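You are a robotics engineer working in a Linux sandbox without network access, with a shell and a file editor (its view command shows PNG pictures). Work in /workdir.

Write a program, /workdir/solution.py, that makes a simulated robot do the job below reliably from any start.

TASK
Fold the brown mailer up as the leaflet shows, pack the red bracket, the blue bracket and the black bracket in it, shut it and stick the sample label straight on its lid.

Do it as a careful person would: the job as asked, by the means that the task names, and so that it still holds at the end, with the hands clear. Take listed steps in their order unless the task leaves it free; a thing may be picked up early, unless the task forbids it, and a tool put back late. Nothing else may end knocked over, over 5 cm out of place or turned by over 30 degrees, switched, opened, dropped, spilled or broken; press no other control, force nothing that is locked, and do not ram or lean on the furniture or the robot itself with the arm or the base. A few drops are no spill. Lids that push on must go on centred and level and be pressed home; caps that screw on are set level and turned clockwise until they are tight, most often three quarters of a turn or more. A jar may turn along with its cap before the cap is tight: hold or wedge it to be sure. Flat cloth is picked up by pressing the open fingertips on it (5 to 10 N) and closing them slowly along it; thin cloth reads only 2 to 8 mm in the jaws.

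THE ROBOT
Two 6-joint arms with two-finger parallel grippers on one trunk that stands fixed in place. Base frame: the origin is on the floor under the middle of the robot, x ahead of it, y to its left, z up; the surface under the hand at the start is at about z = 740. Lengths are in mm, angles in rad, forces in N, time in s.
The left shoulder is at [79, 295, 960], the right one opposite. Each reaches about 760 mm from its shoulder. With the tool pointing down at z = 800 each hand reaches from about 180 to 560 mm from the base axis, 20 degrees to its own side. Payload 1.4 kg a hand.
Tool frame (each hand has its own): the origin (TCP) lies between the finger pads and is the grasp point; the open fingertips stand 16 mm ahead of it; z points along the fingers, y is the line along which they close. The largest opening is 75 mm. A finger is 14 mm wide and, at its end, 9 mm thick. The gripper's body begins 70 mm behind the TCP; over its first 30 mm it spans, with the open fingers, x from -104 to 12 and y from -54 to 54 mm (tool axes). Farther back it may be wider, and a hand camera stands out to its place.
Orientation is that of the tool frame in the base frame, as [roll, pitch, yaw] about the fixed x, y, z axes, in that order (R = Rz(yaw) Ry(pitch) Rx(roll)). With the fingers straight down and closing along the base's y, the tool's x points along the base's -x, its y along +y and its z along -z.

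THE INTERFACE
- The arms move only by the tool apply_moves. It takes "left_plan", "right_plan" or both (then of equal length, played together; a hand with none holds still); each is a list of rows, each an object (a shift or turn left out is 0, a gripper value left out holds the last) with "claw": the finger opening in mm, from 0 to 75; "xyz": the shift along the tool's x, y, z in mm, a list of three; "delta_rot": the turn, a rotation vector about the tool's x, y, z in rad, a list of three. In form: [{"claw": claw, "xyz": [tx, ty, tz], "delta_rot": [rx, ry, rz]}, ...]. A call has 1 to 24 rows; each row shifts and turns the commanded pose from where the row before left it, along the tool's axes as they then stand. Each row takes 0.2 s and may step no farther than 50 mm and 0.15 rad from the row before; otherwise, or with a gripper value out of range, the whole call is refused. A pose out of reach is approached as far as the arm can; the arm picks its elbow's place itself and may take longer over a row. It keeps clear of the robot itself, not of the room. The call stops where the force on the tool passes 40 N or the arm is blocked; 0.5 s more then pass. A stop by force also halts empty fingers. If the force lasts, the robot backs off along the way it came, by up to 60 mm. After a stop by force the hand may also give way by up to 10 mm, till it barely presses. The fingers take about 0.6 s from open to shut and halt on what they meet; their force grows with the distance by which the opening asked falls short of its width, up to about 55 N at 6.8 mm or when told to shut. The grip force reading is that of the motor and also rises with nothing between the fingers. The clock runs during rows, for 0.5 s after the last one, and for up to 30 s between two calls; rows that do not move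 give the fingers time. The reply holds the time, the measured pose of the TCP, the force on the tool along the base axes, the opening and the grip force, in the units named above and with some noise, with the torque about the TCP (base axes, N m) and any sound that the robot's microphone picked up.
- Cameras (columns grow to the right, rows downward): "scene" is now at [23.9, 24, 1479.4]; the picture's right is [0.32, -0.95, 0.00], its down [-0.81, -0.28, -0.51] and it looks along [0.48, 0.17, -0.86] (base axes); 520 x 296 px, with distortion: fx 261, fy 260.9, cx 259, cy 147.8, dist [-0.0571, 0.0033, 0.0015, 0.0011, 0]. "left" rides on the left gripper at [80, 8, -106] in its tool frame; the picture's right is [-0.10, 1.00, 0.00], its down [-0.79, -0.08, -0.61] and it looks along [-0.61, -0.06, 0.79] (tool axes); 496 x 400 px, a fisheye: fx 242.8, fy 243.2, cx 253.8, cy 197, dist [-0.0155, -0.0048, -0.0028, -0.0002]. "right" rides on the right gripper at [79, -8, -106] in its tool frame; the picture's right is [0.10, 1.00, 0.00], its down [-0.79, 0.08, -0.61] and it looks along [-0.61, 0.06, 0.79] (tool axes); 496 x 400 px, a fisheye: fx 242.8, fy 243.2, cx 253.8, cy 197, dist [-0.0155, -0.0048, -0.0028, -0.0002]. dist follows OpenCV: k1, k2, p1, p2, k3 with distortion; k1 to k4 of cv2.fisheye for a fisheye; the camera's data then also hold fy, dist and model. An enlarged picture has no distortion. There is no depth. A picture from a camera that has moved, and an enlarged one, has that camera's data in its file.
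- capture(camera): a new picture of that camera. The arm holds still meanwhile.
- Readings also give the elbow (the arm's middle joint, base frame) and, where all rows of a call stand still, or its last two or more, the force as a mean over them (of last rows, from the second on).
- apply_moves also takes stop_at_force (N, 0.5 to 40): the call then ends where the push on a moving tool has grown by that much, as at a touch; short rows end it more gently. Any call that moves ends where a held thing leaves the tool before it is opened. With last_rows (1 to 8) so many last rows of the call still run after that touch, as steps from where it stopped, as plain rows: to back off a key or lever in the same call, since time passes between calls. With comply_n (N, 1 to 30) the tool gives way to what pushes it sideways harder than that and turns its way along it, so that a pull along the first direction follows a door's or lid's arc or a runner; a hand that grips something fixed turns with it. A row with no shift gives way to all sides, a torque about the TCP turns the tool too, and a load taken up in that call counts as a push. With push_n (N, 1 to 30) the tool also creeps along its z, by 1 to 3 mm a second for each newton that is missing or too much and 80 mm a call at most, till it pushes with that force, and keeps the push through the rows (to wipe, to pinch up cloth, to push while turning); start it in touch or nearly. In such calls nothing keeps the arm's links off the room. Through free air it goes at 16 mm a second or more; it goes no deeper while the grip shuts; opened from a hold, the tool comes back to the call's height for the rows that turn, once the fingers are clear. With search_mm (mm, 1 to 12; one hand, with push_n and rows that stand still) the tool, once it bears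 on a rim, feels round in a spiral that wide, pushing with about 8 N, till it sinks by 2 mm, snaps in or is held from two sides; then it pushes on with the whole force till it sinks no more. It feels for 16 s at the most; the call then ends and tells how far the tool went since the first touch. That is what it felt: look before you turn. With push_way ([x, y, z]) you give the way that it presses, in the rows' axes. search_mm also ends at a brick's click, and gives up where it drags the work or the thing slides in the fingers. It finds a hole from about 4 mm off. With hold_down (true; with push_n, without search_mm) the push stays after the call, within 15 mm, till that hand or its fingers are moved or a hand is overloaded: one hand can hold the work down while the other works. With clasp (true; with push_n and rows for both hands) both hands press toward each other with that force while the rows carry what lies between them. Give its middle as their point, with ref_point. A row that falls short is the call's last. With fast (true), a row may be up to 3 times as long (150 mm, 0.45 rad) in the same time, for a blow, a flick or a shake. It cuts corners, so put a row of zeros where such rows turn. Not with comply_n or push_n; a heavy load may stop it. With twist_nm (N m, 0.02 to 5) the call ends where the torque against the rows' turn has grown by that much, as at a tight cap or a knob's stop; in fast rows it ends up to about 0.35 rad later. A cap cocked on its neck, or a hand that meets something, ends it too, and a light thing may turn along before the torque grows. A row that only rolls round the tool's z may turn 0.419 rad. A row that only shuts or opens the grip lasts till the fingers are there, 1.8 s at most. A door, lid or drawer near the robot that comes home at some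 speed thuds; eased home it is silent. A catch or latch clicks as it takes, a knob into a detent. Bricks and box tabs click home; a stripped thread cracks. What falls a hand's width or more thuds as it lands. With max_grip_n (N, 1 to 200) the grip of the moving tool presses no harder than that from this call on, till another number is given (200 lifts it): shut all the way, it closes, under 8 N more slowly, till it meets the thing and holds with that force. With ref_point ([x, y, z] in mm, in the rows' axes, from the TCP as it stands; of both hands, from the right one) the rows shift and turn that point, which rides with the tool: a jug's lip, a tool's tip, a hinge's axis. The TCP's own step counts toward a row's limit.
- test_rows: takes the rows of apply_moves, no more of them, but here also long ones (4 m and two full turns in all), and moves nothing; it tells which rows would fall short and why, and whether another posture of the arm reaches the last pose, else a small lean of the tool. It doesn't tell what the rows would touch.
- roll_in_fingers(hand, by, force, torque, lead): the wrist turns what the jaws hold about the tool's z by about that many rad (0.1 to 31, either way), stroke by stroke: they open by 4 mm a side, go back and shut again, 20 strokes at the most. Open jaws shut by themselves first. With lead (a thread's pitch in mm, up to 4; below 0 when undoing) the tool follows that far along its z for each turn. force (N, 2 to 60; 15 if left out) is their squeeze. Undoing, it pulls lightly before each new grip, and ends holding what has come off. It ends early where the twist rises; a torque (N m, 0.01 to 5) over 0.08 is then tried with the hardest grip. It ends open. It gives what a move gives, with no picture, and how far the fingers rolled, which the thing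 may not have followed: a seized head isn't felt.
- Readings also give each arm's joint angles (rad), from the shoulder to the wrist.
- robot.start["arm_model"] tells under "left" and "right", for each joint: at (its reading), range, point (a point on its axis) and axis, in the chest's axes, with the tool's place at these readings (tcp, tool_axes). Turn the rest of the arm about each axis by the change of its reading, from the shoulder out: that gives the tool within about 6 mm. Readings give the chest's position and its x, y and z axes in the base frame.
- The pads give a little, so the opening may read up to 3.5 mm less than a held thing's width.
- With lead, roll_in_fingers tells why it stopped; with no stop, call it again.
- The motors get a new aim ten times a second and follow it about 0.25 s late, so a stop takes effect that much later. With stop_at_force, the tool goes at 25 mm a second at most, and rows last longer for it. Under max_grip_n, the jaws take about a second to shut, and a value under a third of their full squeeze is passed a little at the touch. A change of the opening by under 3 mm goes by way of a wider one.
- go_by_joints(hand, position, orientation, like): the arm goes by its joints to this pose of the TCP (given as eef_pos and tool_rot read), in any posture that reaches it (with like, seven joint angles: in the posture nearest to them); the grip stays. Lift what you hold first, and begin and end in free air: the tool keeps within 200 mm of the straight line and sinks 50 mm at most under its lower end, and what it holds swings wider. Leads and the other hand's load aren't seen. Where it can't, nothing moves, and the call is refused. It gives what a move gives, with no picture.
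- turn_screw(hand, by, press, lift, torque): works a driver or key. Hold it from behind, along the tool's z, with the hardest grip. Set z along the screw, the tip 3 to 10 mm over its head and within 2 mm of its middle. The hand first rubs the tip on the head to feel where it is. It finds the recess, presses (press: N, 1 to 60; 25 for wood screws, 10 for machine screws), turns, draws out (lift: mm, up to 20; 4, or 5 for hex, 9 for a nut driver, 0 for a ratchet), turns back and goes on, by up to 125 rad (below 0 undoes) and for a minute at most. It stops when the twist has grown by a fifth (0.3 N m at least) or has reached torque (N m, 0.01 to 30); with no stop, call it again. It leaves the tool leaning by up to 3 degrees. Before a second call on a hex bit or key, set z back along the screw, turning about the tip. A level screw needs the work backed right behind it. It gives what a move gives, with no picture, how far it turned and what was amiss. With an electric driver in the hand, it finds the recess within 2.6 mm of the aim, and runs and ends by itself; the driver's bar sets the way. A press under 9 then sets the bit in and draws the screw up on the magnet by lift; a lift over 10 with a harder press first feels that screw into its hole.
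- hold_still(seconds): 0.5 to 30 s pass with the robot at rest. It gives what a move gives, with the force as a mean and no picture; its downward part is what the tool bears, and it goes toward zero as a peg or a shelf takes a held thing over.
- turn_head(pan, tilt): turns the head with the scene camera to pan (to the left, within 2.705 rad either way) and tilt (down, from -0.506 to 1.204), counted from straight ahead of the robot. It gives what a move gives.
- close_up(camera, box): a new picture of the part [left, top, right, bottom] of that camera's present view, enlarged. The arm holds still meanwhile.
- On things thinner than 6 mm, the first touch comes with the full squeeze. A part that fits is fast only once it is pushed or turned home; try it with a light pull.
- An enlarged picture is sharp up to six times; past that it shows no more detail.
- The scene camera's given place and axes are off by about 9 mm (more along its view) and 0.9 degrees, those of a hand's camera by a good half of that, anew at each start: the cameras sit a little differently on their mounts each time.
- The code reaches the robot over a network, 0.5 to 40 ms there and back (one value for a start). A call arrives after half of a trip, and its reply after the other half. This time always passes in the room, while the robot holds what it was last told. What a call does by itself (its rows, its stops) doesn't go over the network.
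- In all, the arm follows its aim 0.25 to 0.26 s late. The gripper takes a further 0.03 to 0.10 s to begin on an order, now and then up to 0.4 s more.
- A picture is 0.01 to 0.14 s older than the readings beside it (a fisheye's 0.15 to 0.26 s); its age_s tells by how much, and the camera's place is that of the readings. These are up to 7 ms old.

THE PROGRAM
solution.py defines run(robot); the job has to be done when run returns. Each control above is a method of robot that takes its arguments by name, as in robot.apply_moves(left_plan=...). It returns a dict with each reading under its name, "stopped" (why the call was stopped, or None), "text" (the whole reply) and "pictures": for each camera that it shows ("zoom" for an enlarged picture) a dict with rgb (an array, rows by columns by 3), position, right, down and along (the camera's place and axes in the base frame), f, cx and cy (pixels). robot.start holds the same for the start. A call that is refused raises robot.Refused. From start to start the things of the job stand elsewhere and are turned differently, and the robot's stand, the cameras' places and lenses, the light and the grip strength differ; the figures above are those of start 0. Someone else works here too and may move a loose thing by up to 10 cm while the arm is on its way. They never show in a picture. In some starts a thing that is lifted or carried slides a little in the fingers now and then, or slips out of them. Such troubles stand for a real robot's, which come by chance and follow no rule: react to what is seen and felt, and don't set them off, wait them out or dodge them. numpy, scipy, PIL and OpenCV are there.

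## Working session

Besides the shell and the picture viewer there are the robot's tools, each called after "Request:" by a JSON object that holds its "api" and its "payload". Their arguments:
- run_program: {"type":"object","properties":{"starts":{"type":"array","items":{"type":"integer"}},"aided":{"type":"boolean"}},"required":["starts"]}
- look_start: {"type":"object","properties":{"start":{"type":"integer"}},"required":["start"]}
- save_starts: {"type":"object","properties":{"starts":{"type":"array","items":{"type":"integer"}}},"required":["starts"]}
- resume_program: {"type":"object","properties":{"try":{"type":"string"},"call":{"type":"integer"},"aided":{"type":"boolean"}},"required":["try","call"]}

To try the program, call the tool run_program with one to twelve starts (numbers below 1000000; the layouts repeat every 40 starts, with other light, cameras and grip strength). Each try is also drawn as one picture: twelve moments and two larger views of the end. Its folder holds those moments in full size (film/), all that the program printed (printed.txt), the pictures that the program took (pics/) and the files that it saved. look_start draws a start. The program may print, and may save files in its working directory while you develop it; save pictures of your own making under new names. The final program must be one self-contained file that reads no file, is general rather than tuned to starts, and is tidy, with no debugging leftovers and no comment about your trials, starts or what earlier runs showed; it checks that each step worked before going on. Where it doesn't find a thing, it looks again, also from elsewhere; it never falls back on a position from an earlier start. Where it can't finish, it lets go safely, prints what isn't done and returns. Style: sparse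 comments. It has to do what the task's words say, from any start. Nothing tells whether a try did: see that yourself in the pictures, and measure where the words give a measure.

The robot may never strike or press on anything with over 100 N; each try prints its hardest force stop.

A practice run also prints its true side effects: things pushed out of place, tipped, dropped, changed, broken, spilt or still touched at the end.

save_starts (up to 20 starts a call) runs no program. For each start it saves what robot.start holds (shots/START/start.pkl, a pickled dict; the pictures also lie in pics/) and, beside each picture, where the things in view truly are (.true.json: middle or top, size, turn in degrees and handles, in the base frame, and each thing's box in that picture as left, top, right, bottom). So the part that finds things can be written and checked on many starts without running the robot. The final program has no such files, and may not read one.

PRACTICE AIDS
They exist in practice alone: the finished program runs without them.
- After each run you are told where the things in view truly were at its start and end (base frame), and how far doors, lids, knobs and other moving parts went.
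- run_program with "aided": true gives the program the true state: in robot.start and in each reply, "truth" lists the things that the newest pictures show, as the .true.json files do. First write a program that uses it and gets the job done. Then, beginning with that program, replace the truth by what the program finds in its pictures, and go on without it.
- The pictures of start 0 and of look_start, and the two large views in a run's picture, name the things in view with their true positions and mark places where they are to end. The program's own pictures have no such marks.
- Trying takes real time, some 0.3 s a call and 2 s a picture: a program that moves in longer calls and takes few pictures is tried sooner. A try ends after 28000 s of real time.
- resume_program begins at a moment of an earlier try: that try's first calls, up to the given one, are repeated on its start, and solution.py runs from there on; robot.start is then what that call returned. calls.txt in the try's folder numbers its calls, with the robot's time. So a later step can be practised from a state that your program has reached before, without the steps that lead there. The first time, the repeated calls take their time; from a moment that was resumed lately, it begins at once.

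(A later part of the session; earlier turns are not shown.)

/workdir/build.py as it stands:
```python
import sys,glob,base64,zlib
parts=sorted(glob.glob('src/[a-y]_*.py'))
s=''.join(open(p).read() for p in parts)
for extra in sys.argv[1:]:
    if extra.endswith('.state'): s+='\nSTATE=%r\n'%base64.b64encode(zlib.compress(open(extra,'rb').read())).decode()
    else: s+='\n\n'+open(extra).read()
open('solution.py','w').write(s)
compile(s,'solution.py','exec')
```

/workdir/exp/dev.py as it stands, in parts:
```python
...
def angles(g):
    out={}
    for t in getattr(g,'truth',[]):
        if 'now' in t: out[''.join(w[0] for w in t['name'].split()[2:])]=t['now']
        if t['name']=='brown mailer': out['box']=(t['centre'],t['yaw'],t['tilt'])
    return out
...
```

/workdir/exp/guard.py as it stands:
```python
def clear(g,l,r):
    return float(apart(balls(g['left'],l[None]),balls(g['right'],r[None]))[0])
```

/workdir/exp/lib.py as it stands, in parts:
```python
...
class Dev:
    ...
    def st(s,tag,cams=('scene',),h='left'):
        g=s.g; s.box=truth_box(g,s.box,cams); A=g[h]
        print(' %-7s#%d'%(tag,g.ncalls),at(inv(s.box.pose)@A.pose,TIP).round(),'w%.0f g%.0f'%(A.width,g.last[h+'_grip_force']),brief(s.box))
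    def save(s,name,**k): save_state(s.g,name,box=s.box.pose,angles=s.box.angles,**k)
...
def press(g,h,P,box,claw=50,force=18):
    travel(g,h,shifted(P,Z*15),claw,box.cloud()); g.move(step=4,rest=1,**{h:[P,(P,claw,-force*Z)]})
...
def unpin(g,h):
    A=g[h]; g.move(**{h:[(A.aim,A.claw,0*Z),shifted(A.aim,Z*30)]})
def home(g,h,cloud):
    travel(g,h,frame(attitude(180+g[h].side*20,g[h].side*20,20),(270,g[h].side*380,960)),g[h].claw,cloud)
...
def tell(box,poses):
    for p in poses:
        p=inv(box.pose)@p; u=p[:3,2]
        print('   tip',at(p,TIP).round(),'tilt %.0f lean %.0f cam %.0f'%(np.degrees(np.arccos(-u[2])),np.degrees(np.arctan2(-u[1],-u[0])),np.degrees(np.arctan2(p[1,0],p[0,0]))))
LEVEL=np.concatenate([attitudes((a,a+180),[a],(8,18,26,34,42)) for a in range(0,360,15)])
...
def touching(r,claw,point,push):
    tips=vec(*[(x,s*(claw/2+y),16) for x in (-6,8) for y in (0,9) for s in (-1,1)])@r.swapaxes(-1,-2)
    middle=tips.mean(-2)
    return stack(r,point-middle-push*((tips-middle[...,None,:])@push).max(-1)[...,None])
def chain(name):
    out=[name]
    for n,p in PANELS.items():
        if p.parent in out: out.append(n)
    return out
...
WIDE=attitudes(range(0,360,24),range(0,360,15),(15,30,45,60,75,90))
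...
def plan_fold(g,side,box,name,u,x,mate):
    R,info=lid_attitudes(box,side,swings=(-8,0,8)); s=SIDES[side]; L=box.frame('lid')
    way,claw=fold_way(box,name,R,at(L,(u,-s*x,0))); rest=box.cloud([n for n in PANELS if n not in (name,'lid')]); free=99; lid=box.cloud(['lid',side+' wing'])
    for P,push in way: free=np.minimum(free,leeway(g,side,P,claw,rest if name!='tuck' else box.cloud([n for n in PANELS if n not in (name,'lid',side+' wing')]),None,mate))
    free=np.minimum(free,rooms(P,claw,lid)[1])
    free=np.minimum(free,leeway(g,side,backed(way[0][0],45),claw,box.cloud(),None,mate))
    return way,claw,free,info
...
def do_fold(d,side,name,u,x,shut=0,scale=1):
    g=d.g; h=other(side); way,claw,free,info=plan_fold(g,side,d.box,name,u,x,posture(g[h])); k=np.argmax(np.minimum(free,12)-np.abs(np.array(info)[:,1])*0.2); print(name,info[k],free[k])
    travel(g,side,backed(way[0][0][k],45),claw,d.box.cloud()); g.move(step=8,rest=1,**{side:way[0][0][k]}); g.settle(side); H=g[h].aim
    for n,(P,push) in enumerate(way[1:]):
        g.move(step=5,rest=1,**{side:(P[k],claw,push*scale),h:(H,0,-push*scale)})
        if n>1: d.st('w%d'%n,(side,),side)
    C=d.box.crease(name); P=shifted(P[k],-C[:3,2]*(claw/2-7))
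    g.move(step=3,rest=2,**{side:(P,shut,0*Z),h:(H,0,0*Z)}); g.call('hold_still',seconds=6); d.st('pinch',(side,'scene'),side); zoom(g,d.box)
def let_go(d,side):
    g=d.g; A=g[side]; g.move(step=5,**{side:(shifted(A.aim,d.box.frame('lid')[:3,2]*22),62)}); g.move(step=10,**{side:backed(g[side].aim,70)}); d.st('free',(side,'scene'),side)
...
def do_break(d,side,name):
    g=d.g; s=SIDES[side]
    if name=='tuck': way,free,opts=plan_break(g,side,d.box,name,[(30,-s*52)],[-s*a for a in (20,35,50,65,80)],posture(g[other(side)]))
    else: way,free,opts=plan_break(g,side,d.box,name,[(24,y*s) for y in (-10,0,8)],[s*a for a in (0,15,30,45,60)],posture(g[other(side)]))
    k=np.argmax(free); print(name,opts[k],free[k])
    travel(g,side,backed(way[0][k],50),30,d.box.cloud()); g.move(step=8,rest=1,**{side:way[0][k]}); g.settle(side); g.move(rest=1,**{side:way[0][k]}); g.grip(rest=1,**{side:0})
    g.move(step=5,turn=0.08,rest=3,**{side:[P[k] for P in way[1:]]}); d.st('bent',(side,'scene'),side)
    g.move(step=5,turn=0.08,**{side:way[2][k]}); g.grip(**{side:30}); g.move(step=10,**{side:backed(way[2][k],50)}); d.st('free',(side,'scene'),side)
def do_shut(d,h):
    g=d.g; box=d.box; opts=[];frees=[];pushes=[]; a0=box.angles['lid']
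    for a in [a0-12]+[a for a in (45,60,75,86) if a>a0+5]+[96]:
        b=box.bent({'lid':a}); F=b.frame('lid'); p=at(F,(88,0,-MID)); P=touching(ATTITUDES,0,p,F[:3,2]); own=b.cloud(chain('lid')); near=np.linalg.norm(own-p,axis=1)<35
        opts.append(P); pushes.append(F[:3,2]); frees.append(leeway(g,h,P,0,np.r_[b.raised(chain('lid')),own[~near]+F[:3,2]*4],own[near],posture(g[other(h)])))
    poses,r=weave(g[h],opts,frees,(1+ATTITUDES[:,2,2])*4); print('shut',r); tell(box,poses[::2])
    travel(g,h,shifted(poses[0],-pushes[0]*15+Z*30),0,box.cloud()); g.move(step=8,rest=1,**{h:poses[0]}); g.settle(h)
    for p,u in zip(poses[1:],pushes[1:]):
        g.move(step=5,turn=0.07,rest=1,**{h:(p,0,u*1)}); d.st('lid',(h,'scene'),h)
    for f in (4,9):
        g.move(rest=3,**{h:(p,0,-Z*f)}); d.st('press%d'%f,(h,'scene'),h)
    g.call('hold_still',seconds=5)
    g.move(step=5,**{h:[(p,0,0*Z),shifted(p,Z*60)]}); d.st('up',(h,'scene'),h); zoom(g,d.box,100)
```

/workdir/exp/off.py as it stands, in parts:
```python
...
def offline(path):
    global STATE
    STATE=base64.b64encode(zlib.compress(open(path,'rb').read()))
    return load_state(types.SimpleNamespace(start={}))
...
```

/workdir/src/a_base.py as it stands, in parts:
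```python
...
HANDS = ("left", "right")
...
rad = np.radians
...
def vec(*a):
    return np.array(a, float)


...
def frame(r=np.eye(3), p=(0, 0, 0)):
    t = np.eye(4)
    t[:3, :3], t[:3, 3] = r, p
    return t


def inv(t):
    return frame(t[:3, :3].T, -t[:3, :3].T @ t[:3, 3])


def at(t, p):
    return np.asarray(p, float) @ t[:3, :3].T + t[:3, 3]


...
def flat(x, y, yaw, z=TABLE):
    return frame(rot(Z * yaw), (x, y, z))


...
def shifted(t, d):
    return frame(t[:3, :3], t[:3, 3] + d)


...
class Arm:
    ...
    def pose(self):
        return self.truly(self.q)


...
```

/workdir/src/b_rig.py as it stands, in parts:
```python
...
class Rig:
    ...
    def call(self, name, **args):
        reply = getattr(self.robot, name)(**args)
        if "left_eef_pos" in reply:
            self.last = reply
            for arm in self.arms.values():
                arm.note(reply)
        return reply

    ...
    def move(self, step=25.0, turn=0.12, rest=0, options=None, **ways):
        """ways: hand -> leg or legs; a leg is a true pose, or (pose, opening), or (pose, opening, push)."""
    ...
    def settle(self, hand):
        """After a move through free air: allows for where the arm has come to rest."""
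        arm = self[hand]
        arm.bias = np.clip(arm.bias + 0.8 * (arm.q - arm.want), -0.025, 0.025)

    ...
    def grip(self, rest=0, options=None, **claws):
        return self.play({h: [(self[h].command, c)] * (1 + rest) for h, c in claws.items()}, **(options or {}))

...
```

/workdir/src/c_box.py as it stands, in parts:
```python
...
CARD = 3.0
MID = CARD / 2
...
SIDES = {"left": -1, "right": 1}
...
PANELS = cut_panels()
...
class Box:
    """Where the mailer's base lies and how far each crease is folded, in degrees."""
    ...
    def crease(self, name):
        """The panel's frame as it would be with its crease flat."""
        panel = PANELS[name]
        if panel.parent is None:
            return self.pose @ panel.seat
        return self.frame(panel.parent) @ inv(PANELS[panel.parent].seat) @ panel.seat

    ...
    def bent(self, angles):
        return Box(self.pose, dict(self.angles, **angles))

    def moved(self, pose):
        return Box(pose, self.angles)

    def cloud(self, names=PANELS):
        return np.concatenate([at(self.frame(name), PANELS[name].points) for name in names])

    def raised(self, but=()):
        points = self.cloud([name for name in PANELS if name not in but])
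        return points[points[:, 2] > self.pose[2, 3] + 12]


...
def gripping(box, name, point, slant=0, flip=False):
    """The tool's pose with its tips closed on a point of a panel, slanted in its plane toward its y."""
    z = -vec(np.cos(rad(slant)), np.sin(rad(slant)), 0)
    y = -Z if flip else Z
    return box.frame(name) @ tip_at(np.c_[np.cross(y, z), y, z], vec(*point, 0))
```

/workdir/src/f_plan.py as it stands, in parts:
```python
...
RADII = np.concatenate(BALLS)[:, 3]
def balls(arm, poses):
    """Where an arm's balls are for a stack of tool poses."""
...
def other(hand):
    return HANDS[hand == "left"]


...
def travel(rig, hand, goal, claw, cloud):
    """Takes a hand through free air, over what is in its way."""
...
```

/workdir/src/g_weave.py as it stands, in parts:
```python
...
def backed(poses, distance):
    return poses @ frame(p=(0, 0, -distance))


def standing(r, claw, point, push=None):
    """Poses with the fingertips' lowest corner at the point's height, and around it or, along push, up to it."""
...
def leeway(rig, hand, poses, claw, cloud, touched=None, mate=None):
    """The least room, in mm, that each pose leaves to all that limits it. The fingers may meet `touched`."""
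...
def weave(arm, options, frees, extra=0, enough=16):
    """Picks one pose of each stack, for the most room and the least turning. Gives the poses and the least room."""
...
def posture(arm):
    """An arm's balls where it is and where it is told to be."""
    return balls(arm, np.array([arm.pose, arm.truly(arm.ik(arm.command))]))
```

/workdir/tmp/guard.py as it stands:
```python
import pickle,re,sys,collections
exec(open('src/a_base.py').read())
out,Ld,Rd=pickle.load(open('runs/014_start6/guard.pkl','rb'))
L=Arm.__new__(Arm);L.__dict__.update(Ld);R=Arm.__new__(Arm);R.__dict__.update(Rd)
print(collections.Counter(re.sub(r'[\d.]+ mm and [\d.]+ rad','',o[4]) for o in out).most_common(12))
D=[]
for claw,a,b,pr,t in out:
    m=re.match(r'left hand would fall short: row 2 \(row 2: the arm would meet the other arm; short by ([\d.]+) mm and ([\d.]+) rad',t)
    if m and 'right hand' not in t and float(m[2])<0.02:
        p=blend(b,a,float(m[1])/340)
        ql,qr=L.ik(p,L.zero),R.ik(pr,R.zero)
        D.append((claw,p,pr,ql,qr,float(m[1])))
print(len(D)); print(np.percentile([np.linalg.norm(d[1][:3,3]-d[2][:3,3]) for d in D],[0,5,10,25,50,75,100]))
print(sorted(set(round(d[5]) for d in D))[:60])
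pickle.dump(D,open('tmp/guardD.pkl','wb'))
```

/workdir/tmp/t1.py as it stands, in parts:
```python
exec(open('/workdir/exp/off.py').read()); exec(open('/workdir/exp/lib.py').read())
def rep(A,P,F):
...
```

```bash
cd /workdir
cat >> exp/lib.py <<'EOF'
def do_wallhold(d,h,states=None):
    g=d.g; s=SIDES[h]; b=d.box; opts=[((34,y*s),a*s,f) for y in (25,45,60) for a in (0,15,30,45) for f in (0,1)]
    P=np.array([gripping(b,'front',*o) for o in opts]); rest=np.concatenate([x.cloud([n for n in PANELS if n!='front']) for x in states or [b]]); mate=posture(g[other(h)])
    free=np.minimum(leeway(g,h,P,24,rest,None,mate),leeway(g,h,backed(P,50),24,rest,None,mate))
    away=(s*at(inv(b.pose),balls(g[h],P))[...,0]-RADII).min(1); k=np.nanargmax(np.minimum(free,12)*3+np.minimum(away,40)*0.5); print('wallhold',opts[k],free[k],away[k]); tell(b,P[k:k+1])
    travel(g,h,backed(P[k],50),24,b.cloud()); g.move(step=8,rest=1,**{h:P[k]}); g.settle(h); g.move(rest=1,**{h:P[k]}); g.grip(rest=1,**{h:0}); d.st('wallhold',(h,'scene'),h)
EOF
sed -i 's/    C=d.box.crease(name); P=shifted(P\[k\],-C\[:3,2\]\*(claw\/2-7))/    C=d.box.crease(name); P=shifted(P[k],-C[:3,2]*(claw\/2-max(shut,10)\/2-2))/' exp/lib.py
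cat > exp/e51.py <<'EOF'
def run(robot):
    d=Dev(robot); g=d.g; box=d.box
    do_break(d,'left','left wing'); do_fold(d,'left','left wing',58,82,21); let_go(d,'left')
    g.grip(right=30); g.move(right=backed(g['right'].aim,70)); d.st('off',('right','scene'),'right'); home(g,'right',d.box.cloud()); d.save('lw')
    do_wallhold(d,'left')
    do_break(d,'right','right wing'); do_fold(d,'right','right wing',58,82,21,1.2); let_go(d,'right'); d.save('wings')
    b=d.box; rest=b.cloud(['base','front','back','right outer','right top']); opts=[((26,y),a,f) for y in (-5,5) for a in (-30,-15,0,15,30,45) for f in (0,1)]; way=[]; free=99
    for a in (b.angles['lid'],15,30,42):
        bb=b.bent({'lid':a}); P=np.array([gripping(bb,'right wing',*o) for o in opts]); way.append(P); free=np.minimum(free,leeway(g,'right',P,3,bb.cloud([n for n in PANELS if n!='right wing']),None,posture(g['left']) if len(way)==1 else None))
    k=np.argmax(free); print('lid',opts[k],free[k])
    g.grip(left=24); g.move(left=backed(g['left'].aim,50)); home(g,'left',b.cloud())
    travel(g,'right',backed(way[0][k],50),24,b.cloud()); g.move(step=8,rest=1,right=way[0][k]); g.grip(rest=1,right=0)
    g.move(step=5,turn=0.07,rest=2,right=[(p[k],0,-Z*3) for p in way[1:]]); d.st('bent',('right','scene'),'right')
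    g.move(step=5,turn=0.07,right=(way[2][k],0,0*Z)); g.grip(right=24); g.move(step=10,right=backed(g['right'].aim,50)); d.st('free',('right','scene'),'right'); d.save('flaps')
    home(g,'right',d.box.cloud()); do_shut(d,'left'); d.save('shut')
EOF
python3 build.py exp/dev.py runs/091_start6/tuck.state exp/guard.py exp/lib.py exp/e51.py
```

```text
(no output)
```

Request:
{"api": "resume_program", "payload": {"try": "091_start6", "call": 536, "aided": true}}

```text
start 6: the program crashed; ended at 884 s after 78 calls; force stops 0; side effects: none; picture: runs/093_start6/film.png
truly, at the start (base frame, mm): brown mailer middle [451.0, 53.0, 741.0], turned -86.0 degrees; red bracket middle [473.0, -246.0, 758.0], turned -1.0 degrees; brown mailer inside top [455.0, 53.0, 743.0], turned -86.0 degrees; blue bracket middle [364.0, -201.0, 758.0], turned 106.0 degrees; black bracket middle [401.0, -269.0, 758.0], turned -48.0 degrees; sample label middle [614.0, -165.0, 815.0], turned -74.0 degrees; brown mailer front wall middle [367.0, 46.0, 741.0], turned to 0.0 degrees (shut 90.0, open 0.0); brown mailer right front ear middle [376.0, -68.0, 741.0], turned to -0.0 degrees (shut 90.0, open 0.0); brown mailer right inner wall middle [466.0, -134.0, 741.0], turned to 0.0 degrees (shut 90.0, open 0.0); brown mailer left front ear middle [359.0, 161.0, 741.0], turned to -0.0 degrees (shut 90.0, open 0.0); pallet bracket middle [420.0, -373.0, 762.0], turned -93.0 degrees; brown mailer right wall top middle [463.0, -102.0, 741.0], turned to 0.0 degrees (shut 90.0, open 0.0); brown mailer right outer wall middle [461.0, -70.0, 741.0], turned to -0.0 degrees (shut 90.0, open 0.0); pallet bracket middle [420.0, -427.0, 762.0], turned -90.0 degrees; brown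 mailer left outer wall middle [442.0, 175.0, 741.0], turned to -0.0 degrees (shut 90.0, open 0.0); pallet bracket middle [520.0, -373.0, 762.0], turned -88.0 degrees
truly, at the end (base frame, mm): brown mailer middle [396.0, 53.0, 741.0], turned -87.0 degrees; red bracket middle [473.0, -246.0, 758.0], turned -1.0 degrees; brown mailer inside top [400.0, 53.0, 743.0], turned -87.0 degrees; blue bracket middle [364.0, -201.0, 758.0], turned 106.0 degrees; black bracket middle [401.0, -269.0, 758.0], turned -48.0 degrees; sample label middle [614.0, -165.0, 815.0], turned -74.0 degrees; brown mailer right lid wing middle [439.0, -31.0, 856.0], turned to 79.5 degrees (shut 90.0, open 0.0); brown mailer right wall top middle [400.0, -38.0, 800.0], turned to 78.6 degrees (shut 90.0, open 0.0); brown mailer tuck flap middle [431.0, 54.0, 910.0], turned to 88.6 degrees (shut 90.0, open 0.0); brown mailer lid middle [455.0, 55.0, 854.0], turned to 0.6 degrees (shut 90.0, open 0.0); brown mailer right back ear middle [432.0, -36.0, 770.0], turned to 89.5 degrees (shut 90.0, open 0.0); brown mailer right outer wall middle [400.0, -41.0, 771.0], turned to 89.6 degrees (shut 90.0, open 0.0); brown mailer right inner wall middle [400.0, -34.0, 772.0], turned to 100.6 degrees (shut 90.0, open 0.0); brown mailer back wall middle [453.0, 55.0, 771.0], turned to 87.9 degrees (shut 90.0, open 0.0); brown mailer left lid wing middle [431.0, 133.0, 856.0], turned to 98.6 degrees (shut 90.0, open 0.0); brown mailer front wall middle [337.0, 50.0, 770.0], turned to 85.6 degrees (shut 90.0, open 0.0)
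truly, parts that move: brown mailer front wall turns from 90 (shut) to 0 (open) degrees: 0 at the start, 0 to 144.1 on the way, 85.6 at the end; brown mailer right front ear turns from 90 (shut) to 0 (open) degrees: -0 at the start, -16.9 to 128.1 on the way, 89.5 at the end; brown mailer right inner wall turns from 90 (shut) to 0 (open) degrees: 0 at the start, -6 to 112.5 on the way, 100.6 at the end; brown mailer left front ear turns from 90 (shut) to 0 (open) degrees: -0 at the start, -16.9 to 129.8 on the way, 89.5 at the end; brown mailer right wall top turns from 90 (shut) to 0 (open) degrees: 0 at the start, -0.1 to 91.7 on the way, 78.6 at the end; brown mailer right outer wall turns from 90 (shut) to 0 (open) degrees: -0 at the start, -0.4 to 91.9 on the way, 89.6 at the end; brown mailer left outer wall turns from 90 (shut) to 0 (open) degrees: -0 at the start, -0 to 90.4 on the way, 89.6 at the end; brown mailer right back ear turns from 90 (shut) to 0 (open) degrees: 0 at the start, -28.6 to 148.8 on the way, 89.5 at the end
3 [-92.  47. 120.] w2 g54 (396 46 -91 t0) tuck=103 lw=65
 free   #548 [-132.   27.  147.] w30 g0 (396 45 -91 t0) tuck=103 lw=31
left wing (45, 8, 1) -2.6209335327148438
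 w2     #555 [-84.  62. 120.] w40 g0 (393 44 -88 t0) tuck=103 lw=95 rw=2
 w3     #557 [-61.  55. 120.] w40 g0 (395 46 -90 t0) tuck=103 lw=129
 w4     #559 [-40.  59. 121.] w40 g1 (394 46 -89 t0) tuck=100 lw=143
 pinch  #563 [-41.  67. 121.] w21 g2 (393 45 -89 t0) tuck=96 lw=167
 free   #568 [-88.  42. 171.] w62 g0 (394 47 -89 t1) tuck=96 lw=99
 off    #572 [143.  67. 116.] w30 g0 (394 46 -89 t0) tuck=96 lw=99 rw=-2
STATE lw call 573
wallhold ((34, -45), -30, 0) 17.25240707397461 8.531434217771682
   tip [-45. -60.  35.] tilt 31 lean -170 cam 177
 wallhold#580 [-43. -60.  35.] w2 g54 (396 47 -89 t0) tuck=96 lw=99 rw=-2
right wing ((24, -10), 30, 0) 5.568770408630371
 bent   #587 [ 92.  45. 118.] w2 g54 (396 47 -89 t0) tuck=96 lw=99 rw=64
 free   #592 [133.  25. 148.] w30 g0 (396 48 -88 t0) tuck=96 lw=99 rw=31
right wing (30, 0, 1) -5.307487487792969
 w2     #598 [ 82.  54. 118.] w40 g0 (399 45 -88 t1) lid=5 tuck=96 lw=99 rw=99
 w3     #600 [ 65.  55. 121.] w40 g0 (399 45 -86 t1) tuck=96 lw=99 rw=120
 w4     #602 [ 68.  55. 119.] w40 g0 (404 58 -84 t0) tuck=97 lw=99 rw=120
 pinch  #606 [ 69.  59. 118.] w21 g0 (402 60 -84 t0) tuck=106 lw=99 rw=135
 free   #611 [111.  39. 154.] w62 g0 (400 56 -87 t2) tuck=89 lw=99 rw=80
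STATE wings call 611
lid ((26, -5), 0, 0) -99.0
Traceback (most recent call last):
  File "solution.py", line 1305, in run
    travel(g,'right',backed(way[0][k],50),24,b.cloud()); g.move(step=8,rest=1,right=way[0][k]); g.grip(rest=1,right=0)
    ~~~~~~^^^^^^^^^^^^^^^^^^^^^^^^^^^^^^^^^^^^^^^^^^^^^
  File "solution.py", line 888, in travel
    rig.move(step=45, turn=0.14, rest=1, **{hand: [(p, claw) for p in best[1]]})
    ~~~~~~~~^^^^^^^^^^^^^^^^^^^^^^^^^^^^^^^^^^^^^^^^^^^^^^^^^^^^^^^^^^^^^^^^^^^^
  File "solution.py", line 334, in move
    paths[hand] += [(self[hand].order(blend(a, b, s), fa + s * (fb - fa)), ca + s * (cb - ca))
                     ~~~~~~~~~~~~~~~~^^^^^^^^^^^^^^^^^^^^^^^^^^^^^^^^^^^^
  File "solution.py", line 204, in order
    raise Failed("a pose is out of the %s arm's reach" % self.hand)
<run_path>.Failed: a pose is out of the right arm's reach
```

```bash
cd /workdir; python3 - <<'EOF'
s=open('/workdir/exp/lib.py').read()
s=s.replace("def do_shut(d,h):","def do_shut(d,h,x=0):").replace("p=at(F,(88,0,-MID))","p=at(F,(88,x,-MID))")
open('/workdir/exp/lib.py','w').write(s)
EOF
cat >> exp/lib.py <<'EOF'
def do_tip(d,h,x):
    g=d.g; box=d.box; opts=[];frees=[];pushes=[]; a0=box.angles['lid']; m=other(h); H=g[m].aim
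    for a in [a0-9,a0,20,42]:
        b=box.bent({'lid':a}); F=b.frame('lid'); p=at(F,(88,x,-MID)); P=touching(WIDE,0,p,F[:3,2]); own=b.cloud(chain('lid')); near=np.linalg.norm(own-p,axis=1)<35
        opts.append(P); pushes.append(F[:3,2]); frees.append(leeway(g,h,P,0,np.r_[b.raised(chain('lid')),own[~near]+F[:3,2]*4],own[near],posture(g[m])))
        if a<a0: frees[0]=np.minimum(frees[0],leeway(g,h,backed(P,40),0,box.cloud()))
    poses,r=weave(g[h],opts,frees,(1+WIDE[:,2,2])*2); print('tip',r); tell(box,poses[::3])
    travel(g,h,backed(poses[0],40),0,box.cloud()); g.move(step=8,rest=1,**{h:poses[0]}); g.settle(h)
    for p,u,f in zip(poses[1:],pushes[1:],(1,4,2)):
        g.move(step=5,turn=0.07,rest=1,**{h:(p,0,u*f),m:(H,0,-u*f*(1,1,0))}); d.st('lid',(h,'scene'),h)
    g.call('hold_still',seconds=3)
    g.move(step=8,**{h:[(poses[2],0,0*Z),shifted(poses[2],Z*50)],m:(H,0,0*Z)}); d.st('free',(h,'scene'),h)
EOF
cat > exp/e52.py <<'EOF'
def run(robot):
    d=Dev(robot); g=d.g; box=d.box
    do_tip(d,'right',-35)
    g.grip(left=24); g.move(left=backed(g['left'].aim,50)); home(g,'left',d.box.cloud()); d.st('alone',('right','scene'),'right'); d.save('flaps')
    do_shut(d,'right'); d.save('shut')
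EOF
python3 build.py exp/dev.py runs/093_start6/wings.state exp/guard.py exp/lib.py exp/e52.py
```

```text
(no output)
```

Request:
{"api": "resume_program", "payload": {"try": "093_start6", "call": 611, "aided": true}}

```text
start 6: the program crashed; ended at 899 s after 13 calls; force stops 0; side effects: sample box front is still touched; sample box lid is still touched; sample box flap is still touched; picture: runs/094_start6/film.png
truly, at the start (base frame, mm): brown mailer middle [451.0, 53.0, 741.0], turned -86.0 degrees; red bracket middle [473.0, -246.0, 758.0], turned -1.0 degrees; brown mailer inside top [455.0, 53.0, 743.0], turned -86.0 degrees; blue bracket middle [364.0, -201.0, 758.0], turned 106.0 degrees; black bracket middle [401.0, -269.0, 758.0], turned -48.0 degrees; sample label middle [614.0, -165.0, 815.0], turned -74.0 degrees; brown mailer front wall middle [367.0, 46.0, 741.0], turned to 0.0 degrees (shut 90.0, open 0.0); brown mailer right front ear middle [376.0, -68.0, 741.0], turned to -0.0 degrees (shut 90.0, open 0.0); brown mailer right inner wall middle [466.0, -134.0, 741.0], turned to 0.0 degrees (shut 90.0, open 0.0); brown mailer left front ear middle [359.0, 161.0, 741.0], turned to -0.0 degrees (shut 90.0, open 0.0); pallet bracket middle [420.0, -373.0, 762.0], turned -93.0 degrees; brown mailer right wall top middle [463.0, -102.0, 741.0], turned to 0.0 degrees (shut 90.0, open 0.0); brown mailer right outer wall middle [461.0, -70.0, 741.0], turned to -0.0 degrees (shut 90.0, open 0.0); pallet bracket middle [420.0, -427.0, 762.0], turned -90.0 degrees; brown mailer left outer wall middle [442.0, 175.0, 741.0], turned to -0.0 degrees (shut 90.0, open 0.0); pallet bracket middle [520.0, -373.0, 762.0], turned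 -88.0 degrees
truly, at the end (base frame, mm): brown mailer middle [392.0, 45.0, 744.0], turned -91.0 degrees; red bracket middle [473.0, -246.0, 758.0], turned -1.0 degrees; brown mailer inside top [395.0, 45.0, 746.0], turned -91.0 degrees; blue bracket middle [364.0, -201.0, 758.0], turned 106.0 degrees; black bracket middle [401.0, -269.0, 758.0], turned -48.0 degrees; sample label middle [614.0, -165.0, 815.0], turned -74.0 degrees; brown mailer lid middle [431.0, 44.0, 858.0], turned to 9.6 degrees (shut 90.0, open 0.0); brown mailer front wall middle [332.0, 45.0, 770.0], turned to 85.7 degrees (shut 90.0, open 0.0); brown mailer tuck flap middle [393.0, 45.0, 906.0], turned to 86.9 degrees (shut 90.0, open 0.0); brown mailer right lid wing middle [409.0, -41.0, 854.0], turned to 79.5 degrees (shut 90.0, open 0.0); brown mailer left inner wall middle [391.0, 131.0, 775.0], turned to 99.0 degrees (shut 90.0, open 0.0); brown mailer left wall top middle [390.0, 135.0, 803.0], turned to 80.1 degrees (shut 90.0, open 0.0); brown mailer left outer wall middle [391.0, 138.0, 773.0], turned to 89.6 degrees (shut 90.0, open 0.0); brown mailer left back ear middle [422.0, 134.0, 773.0], turned to 89.5 degrees (shut 90.0, open 0.0); brown mailer left lid wing middle [411.0, 123.0, 854.0], turned to 98.6 degrees (shut 90.0, open 0.0); brown mailer right wall top middle [388.0, -45.0, 803.0], turned to 78.6 degrees (shut 90.0, open 0.0)
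truly, parts that move: brown mailer front wall turns from 90 (shut) to 0 (open) degrees: 0 at the start, 0 to 86.5 on the way, 85.7 at the end; brown mailer right front ear turns from 90 (shut) to 0 (open) degrees: -0 at the start, -0 to 89.5 on the way, 89.5 at the end; brown mailer right inner wall turns from 90 (shut) to 0 (open) degrees: 0 at the start, 0 to 100.7 on the way, 100.6 at the end; brown mailer left front ear turns from 90 (shut) to 0 (open) degrees: -0 at the start, -0 to -0 on the way, -0 at the end; brown mailer right wall top turns from 90 (shut) to 0 (open) degrees: 0 at the start, 0 to 78.6 on the way, 78.6 at the end; brown mailer right outer wall turns from 90 (shut) to 0 (open) degrees: -0 at the start, -0 to 89.6 on the way, 89.6 at the end; brown mailer left outer wall turns from 90 (shut) to 0 (open) degrees: -0 at the start, -0 to 89.6 on the way, 89.6 at the end; brown mailer right lid wing turns from 90 (shut) to 0 (open) degrees: -0.8 at the start, -1.9 to 135.2 on the way, 79.5 at the end
tip 2.7512102127075195
   tip [ 35.  89. 143.] tilt 45 lean 12 cam -148
   tip [ 35.   8. 131.] tilt 30 lean 42 cam -156
 lid    #617 [ 27.  69. 146.] w0 g41 (402 50 -88 t3) tuck=89 lw=99 rw=80
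 lid    #620 [ 25.  36. 145.] w0 g40 (403 47 -90 t5) lid=9 tuck=89 lw=99 rw=80
 lid    #623 [ 25.  38. 140.] w0 g40 (394 46 -91 t3) lid=10 tuck=87 lw=99 rw=80
Traceback (most recent call last):
  File "solution.py", line 1308, in run
    do_tip(d,'right',-35)
    ~~~~~~^^^^^^^^^^^^^^^
  File "solution.py", line 1303, in do_tip
    g.move(step=8,**{h:[(poses[2],0,0*Z),shifted(poses[2],Z*50)],m:(H,0,0*Z)}); d.st('free',(h,'scene'),h)
    ~~~~~~^^^^^^^^^^^^^^^^^^^^^^^^^^^^^^^^^^^^^^^^^^^^^^^^^^^^^^^^^^^^^^^^^^^^
  File "solution.py", line 334, in move
    paths[hand] += [(self[hand].order(blend(a, b, s), fa + s * (fb - fa)), ca + s * (cb - ca))
                     ~~~~~~~~~~~~~~~~^^^^^^^^^^^^^^^^^^^^^^^^^^^^^^^^^^^^
  File "solution.py", line 204, in order
    raise Failed("a pose is out of the %s arm's reach" % self.hand)
<run_path>.Failed: a pose is out of the right arm's reach
```

```bash
cd /workdir; python3 - <<'EOF'
s=open('/workdir/exp/lib.py').read()
s=s.replace("g.move(step=5,turn=0.07,rest=1,**{h:(p,0,u*f),m:(H,0,-u*f*(1,1,0))})","g.move(step=5,turn=0.07,rest=1,**{h:(p,0,u*f)})")
s=s.replace("    g.move(step=8,**{h:[(poses[2],0,0*Z),shifted(poses[2],Z*50)],m:(H,0,0*Z)})","    g.move(step=8,**{h:[(poses[2],0,0*Z),poses[1]]})")
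s=s.replace("zip(poses[1:],pushes[1:],(1,4,2))","zip(poses[1:],pushes[1:],(1,4,3))")
open('/workdir/exp/lib.py','w').write(s)
EOF
cat > exp/e52.py <<'EOF'
def run(robot):
    d=Dev(robot); g=d.g; box=d.box
    g.grip(left=24); g.move(left=backed(g['left'].aim,50)); d.st('x',('left','scene')); box=d.box
    P=np.concatenate([box.pose@standing(LEVEL,20,vec(x,y,CARD)) for x in (-45,-30) for y in (-30,-20)]); cloud=np.r_[box.raised(),box.bent({'lid':12}).raised()]
    free=np.minimum(leeway(g,'left',P,20,cloud),leeway(g,'left',backed(P,40),20,cloud)); away=(-at(inv(box.pose),balls(g['left'],P))[...,0]-RADII).min(1)
    k=np.nanargmax(np.minimum(free,10)*3+np.minimum(away,45)*0.5); print(free[k]); tell(box,P[k:k+1]); press(g,'left',P[k],box,20,17)
    do_tip(d,'right',-35)
    unpin(g,'left'); g.move(left=backed(g['left'].aim,60)); home(g,'left',d.box.cloud()); d.st('alone',('right','scene'),'right'); d.save('flaps')
    do_shut(d,'right'); d.save('shut')
EOF
python3 build.py exp/dev.py runs/093_start6/wings.state exp/guard.py exp/lib.py exp/e52.py
```

```text
(no output)
```

Request:
{"api": "resume_program", "payload": {"try": "093_start6", "call": 611, "aided": true}}

```text
start 6: the program crashed; ended at 923 s after 28 calls; force stops 1, the hardest at 43 N; side effects: none; picture: runs/095_start6/film.png
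truly, at the start (base frame, mm): brown mailer middle [451.0, 53.0, 741.0], turned -86.0 degrees; red bracket middle [473.0, -246.0, 758.0], turned -1.0 degrees; brown mailer inside top [455.0, 53.0, 743.0], turned -86.0 degrees; blue bracket middle [364.0, -201.0, 758.0], turned 106.0 degrees; black bracket middle [401.0, -269.0, 758.0], turned -48.0 degrees; sample label middle [614.0, -165.0, 815.0], turned -74.0 degrees; brown mailer front wall middle [367.0, 46.0, 741.0], turned to 0.0 degrees (shut 90.0, open 0.0); brown mailer right front ear middle [376.0, -68.0, 741.0], turned to -0.0 degrees (shut 90.0, open 0.0); brown mailer right inner wall middle [466.0, -134.0, 741.0], turned to 0.0 degrees (shut 90.0, open 0.0); brown mailer left front ear middle [359.0, 161.0, 741.0], turned to -0.0 degrees (shut 90.0, open 0.0); pallet bracket middle [420.0, -373.0, 762.0], turned -93.0 degrees; brown mailer right wall top middle [463.0, -102.0, 741.0], turned to 0.0 degrees (shut 90.0, open 0.0); brown mailer right outer wall middle [461.0, -70.0, 741.0], turned to -0.0 degrees (shut 90.0, open 0.0); pallet bracket middle [420.0, -427.0, 762.0], turned -90.0 degrees; brown mailer left outer wall middle [442.0, 175.0, 741.0], turned to -0.0 degrees (shut 90.0, open 0.0); pallet bracket middle [520.0, -373.0, 762.0], turned -88.0 degrees
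truly, at the end (base frame, mm): brown mailer middle [393.0, 24.0, 741.0], turned -92.0 degrees; red bracket middle [473.0, -246.0, 758.0], turned -1.0 degrees; brown mailer inside top [397.0, 24.0, 743.0], turned -92.0 degrees; blue bracket middle [364.0, -201.0, 758.0], turned 106.0 degrees; black bracket middle [401.0, -269.0, 758.0], turned -48.0 degrees; sample label middle [614.0, -165.0, 815.0], turned -74.0 degrees; brown mailer tuck flap middle [423.0, 23.0, 912.0], turned to 83.5 degrees (shut 90.0, open 0.0); brown mailer lid middle [449.0, 22.0, 854.0], turned to 1.4 degrees (shut 90.0, open 0.0); brown mailer right lid wing middle [428.0, -68.0, 855.0], turned to 63.9 degrees (shut 90.0, open 0.0); brown mailer left lid wing middle [431.0, 102.0, 855.0], turned to 98.7 degrees (shut 90.0, open 0.0); brown mailer back wall middle [450.0, 22.0, 771.0], turned to 89.5 degrees (shut 90.0, open 0.0); brown mailer right wall top middle [391.0, -66.0, 800.0], turned to 78.6 degrees (shut 90.0, open 0.0); brown mailer left wall top middle [396.0, 114.0, 800.0], turned to 83.5 degrees (shut 90.0, open 0.0); brown mailer right back ear middle [422.0, -67.0, 769.0], turned to 89.5 degrees (shut 90.0, open 0.0); brown mailer right inner wall middle [391.0, -62.0, 772.0], turned to 100.6 degrees (shut 90.0, open 0.0); brown mailer left inner wall middle [396.0, 110.0, 772.0], turned to 95.7 degrees (shut 90.0, open 0.0)
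truly, parts that move: brown mailer front wall turns from 90 (shut) to 0 (open) degrees: 0 at the start, 0 to 85.6 on the way, 85.6 at the end; brown mailer right front ear turns from 90 (shut) to 0 (open) degrees: -0 at the start, -0 to -0 on the way, -0 at the end; brown mailer right inner wall turns from 90 (shut) to 0 (open) degrees: 0 at the start, 0 to 100.6 on the way, 100.6 at the end; brown mailer left front ear turns from 90 (shut) to 0 (open) degrees: -0 at the start, -0 to 90 on the way, 89.5 at the end; brown mailer right wall top turns from 90 (shut) to 0 (open) degrees: 0 at the start, 0 to 78.6 on the way, 78.6 at the end; brown mailer right outer wall turns from 90 (shut) to 0 (open) degrees: -0 at the start, -0 to -0 on the way, -0 at the end; brown mailer left outer wall turns from 90 (shut) to 0 (open) degrees: -0 at the start, -0 to 90.4 on the way, 89.5 at the end; brown mailer right lid wing turns from 90 (shut) to 0 (open) degrees: 79.5 at the start, 63.8 to 79.5 on the way, 63.9 at the end
] w0 g41 (398 23 -93 t1) lid=11 tuck=83 lw=98 rw=64
 lid    #630 [  1.  41. 148.] w0 g41 (394 22 -94 t1) lid=11 tuck=83 lw=98 rw=64
 free   #634 [ -3.  77. 150.] w0 g42 (396 23 -92 t0) tuck=83 lw=99 rw=64
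 alone  #639 [ -1.  79. 150.] w0 g42 (395 25 -92 t0) tuck=84 lw=99 rw=64
STATE flaps call 639
shut 9.339300155639648
   tip [  0.  85. 144.] tilt 43 lean 12 cam -73
   tip [ -0. -16. 109.] tilt 23 lean 32 cam -69
   tip [ -0. -30.  70.] tilt 12 lean 32 cam -70
  r = _umath_linalg.det(a, signature=signature)
Traceback (most recent call last):
  File "solution.py", line 1314, in run
    do_shut(d,'right'); d.save('shut')
    ~~~~~~~^^^^^^^^^^^
  File "solution.py", line 1279, in do_shut
    travel(g,h,shifted(poses[0],-pushes[0]*15+Z*30),0,box.cloud()); g.move(step=8,rest=1,**{h:poses[0]}); g.settle(h)
    ~~~~~~^^^^^^^^^^^^^^^^^^^^^^^^^^^^^^^^^^^^^^^^^^^^^^^^^^^^^^^^
  File "solution.py", line 878, in travel
    poses = between(arm, stations if up else stations[::3])
  File "solution.py", line 866, in between
    *np.divide(gap(arm.fk(a), arm.fk(b)), (step, 0.11)), 1)))
               ~~~^^^^^^^^^^^^^^^^^^^^^^
  File "solution.py", line 85, in gap
    return np.linalg.norm(a[:3, 3] - b[:3, 3]), np.linalg.norm(rotvec(a[:3, :3].T @ b[:3, :3]))
                                                               ~~~~~~^^^^^^^^^^^^^^^^^^^^^^^^^
  File "solution.py", line 41, in rotvec
    return Rotation.from_matrix(r).as_rotvec()
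           ~~~~~~~~~~~~~~~~~~~~^^^
  File "scipy/spatial/transform/_rotation.pyx", line 1159, in scipy.spatial.transform._rotation.Rotation.from_matrix
numpy.linalg.LinAlgError: SVD did not converge
```

```bash
cd /workdir; head -5 runs/095_start6/printed.txt | cut -c1-200
python3 - <<'EOF'
exec(open('/workdir/exp/off.py').read()); exec(open('/workdir/exp/lib.py').read())
g,e=offline('/workdir/runs/093_start6/lw.state'); b0=Box(e['box'],e['angles'])
def best(free,info): return [(info[k],round(float(free[k]))) for k in np.argsort(-free)[:3]]
for B in (b0.pose,flat(390,0,rad(-90)),flat(340,0,rad(-90)),flat(440,0,rad(-90)),flat(390,40,rad(-75))):
  b=b0.moved(B); print(B[:2,3])
  for side in HANDS:
    print('  wing',side,best(*plan_fold(g,side,b.bent({'tuck':98}),side+' wing',48,82,None)[2:]))
EOF
```

```text
 x      #615 [-65. -64.  80.] w24 g0 (397 53 -87 t0) tuck=89 lw=99 rw=80
-10.077260971069336
   tip [-45. -30.   8.] tilt 42 lean 180 cam 0
  [618] stopped in row 10 (left hand): the force on the tool passed its limit at 43 N (the readings are from after the stop)
tip 3.3810653686523438
[394.  46.]
  wing left [((30, 8, 1), 14), ((30, 0, 1), 14), ((45, 8, 1), 6)]
  wing right [((30, 8, 1), -8), ((45, 8, 1), -8), ((60, 8, 1), -9)]
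[390.   0.]
  wing left [((30, 0, 1), 14), ((45, 8, 1), 6), ((45, 0, 1), 5)]
  wing right [((60, 0, -1), -7), ((30, 8, 1), -8), ((45, 8, 1), -8)]
[340.   0.]
  wing left [((30, 0, 1), 12), ((30, -8, 1), 12), ((45, 0, 1), 5)]
  wing right [((30, 8, 1), -8), ((45, 8, 1), -8), ((60, 8, 1), -9)]
[440.   0.]
  wing left [((30, 0, 1), 14), ((45, 8, 1), 6), ((45, 0, 1), 5)]
  wing right [((60, 0, -1), -7), ((30, 8, 1), -8), ((45, 8, 1), -8)]
[390.  40.]
  wing left [((30, -8, 1), 11), ((45, -8, 1), 1), ((15, 0, -1), -3)]
  wing right [((60, 8, -1), -3), ((30, 8, 1), -8), ((45, 8, 1), -8)]
```

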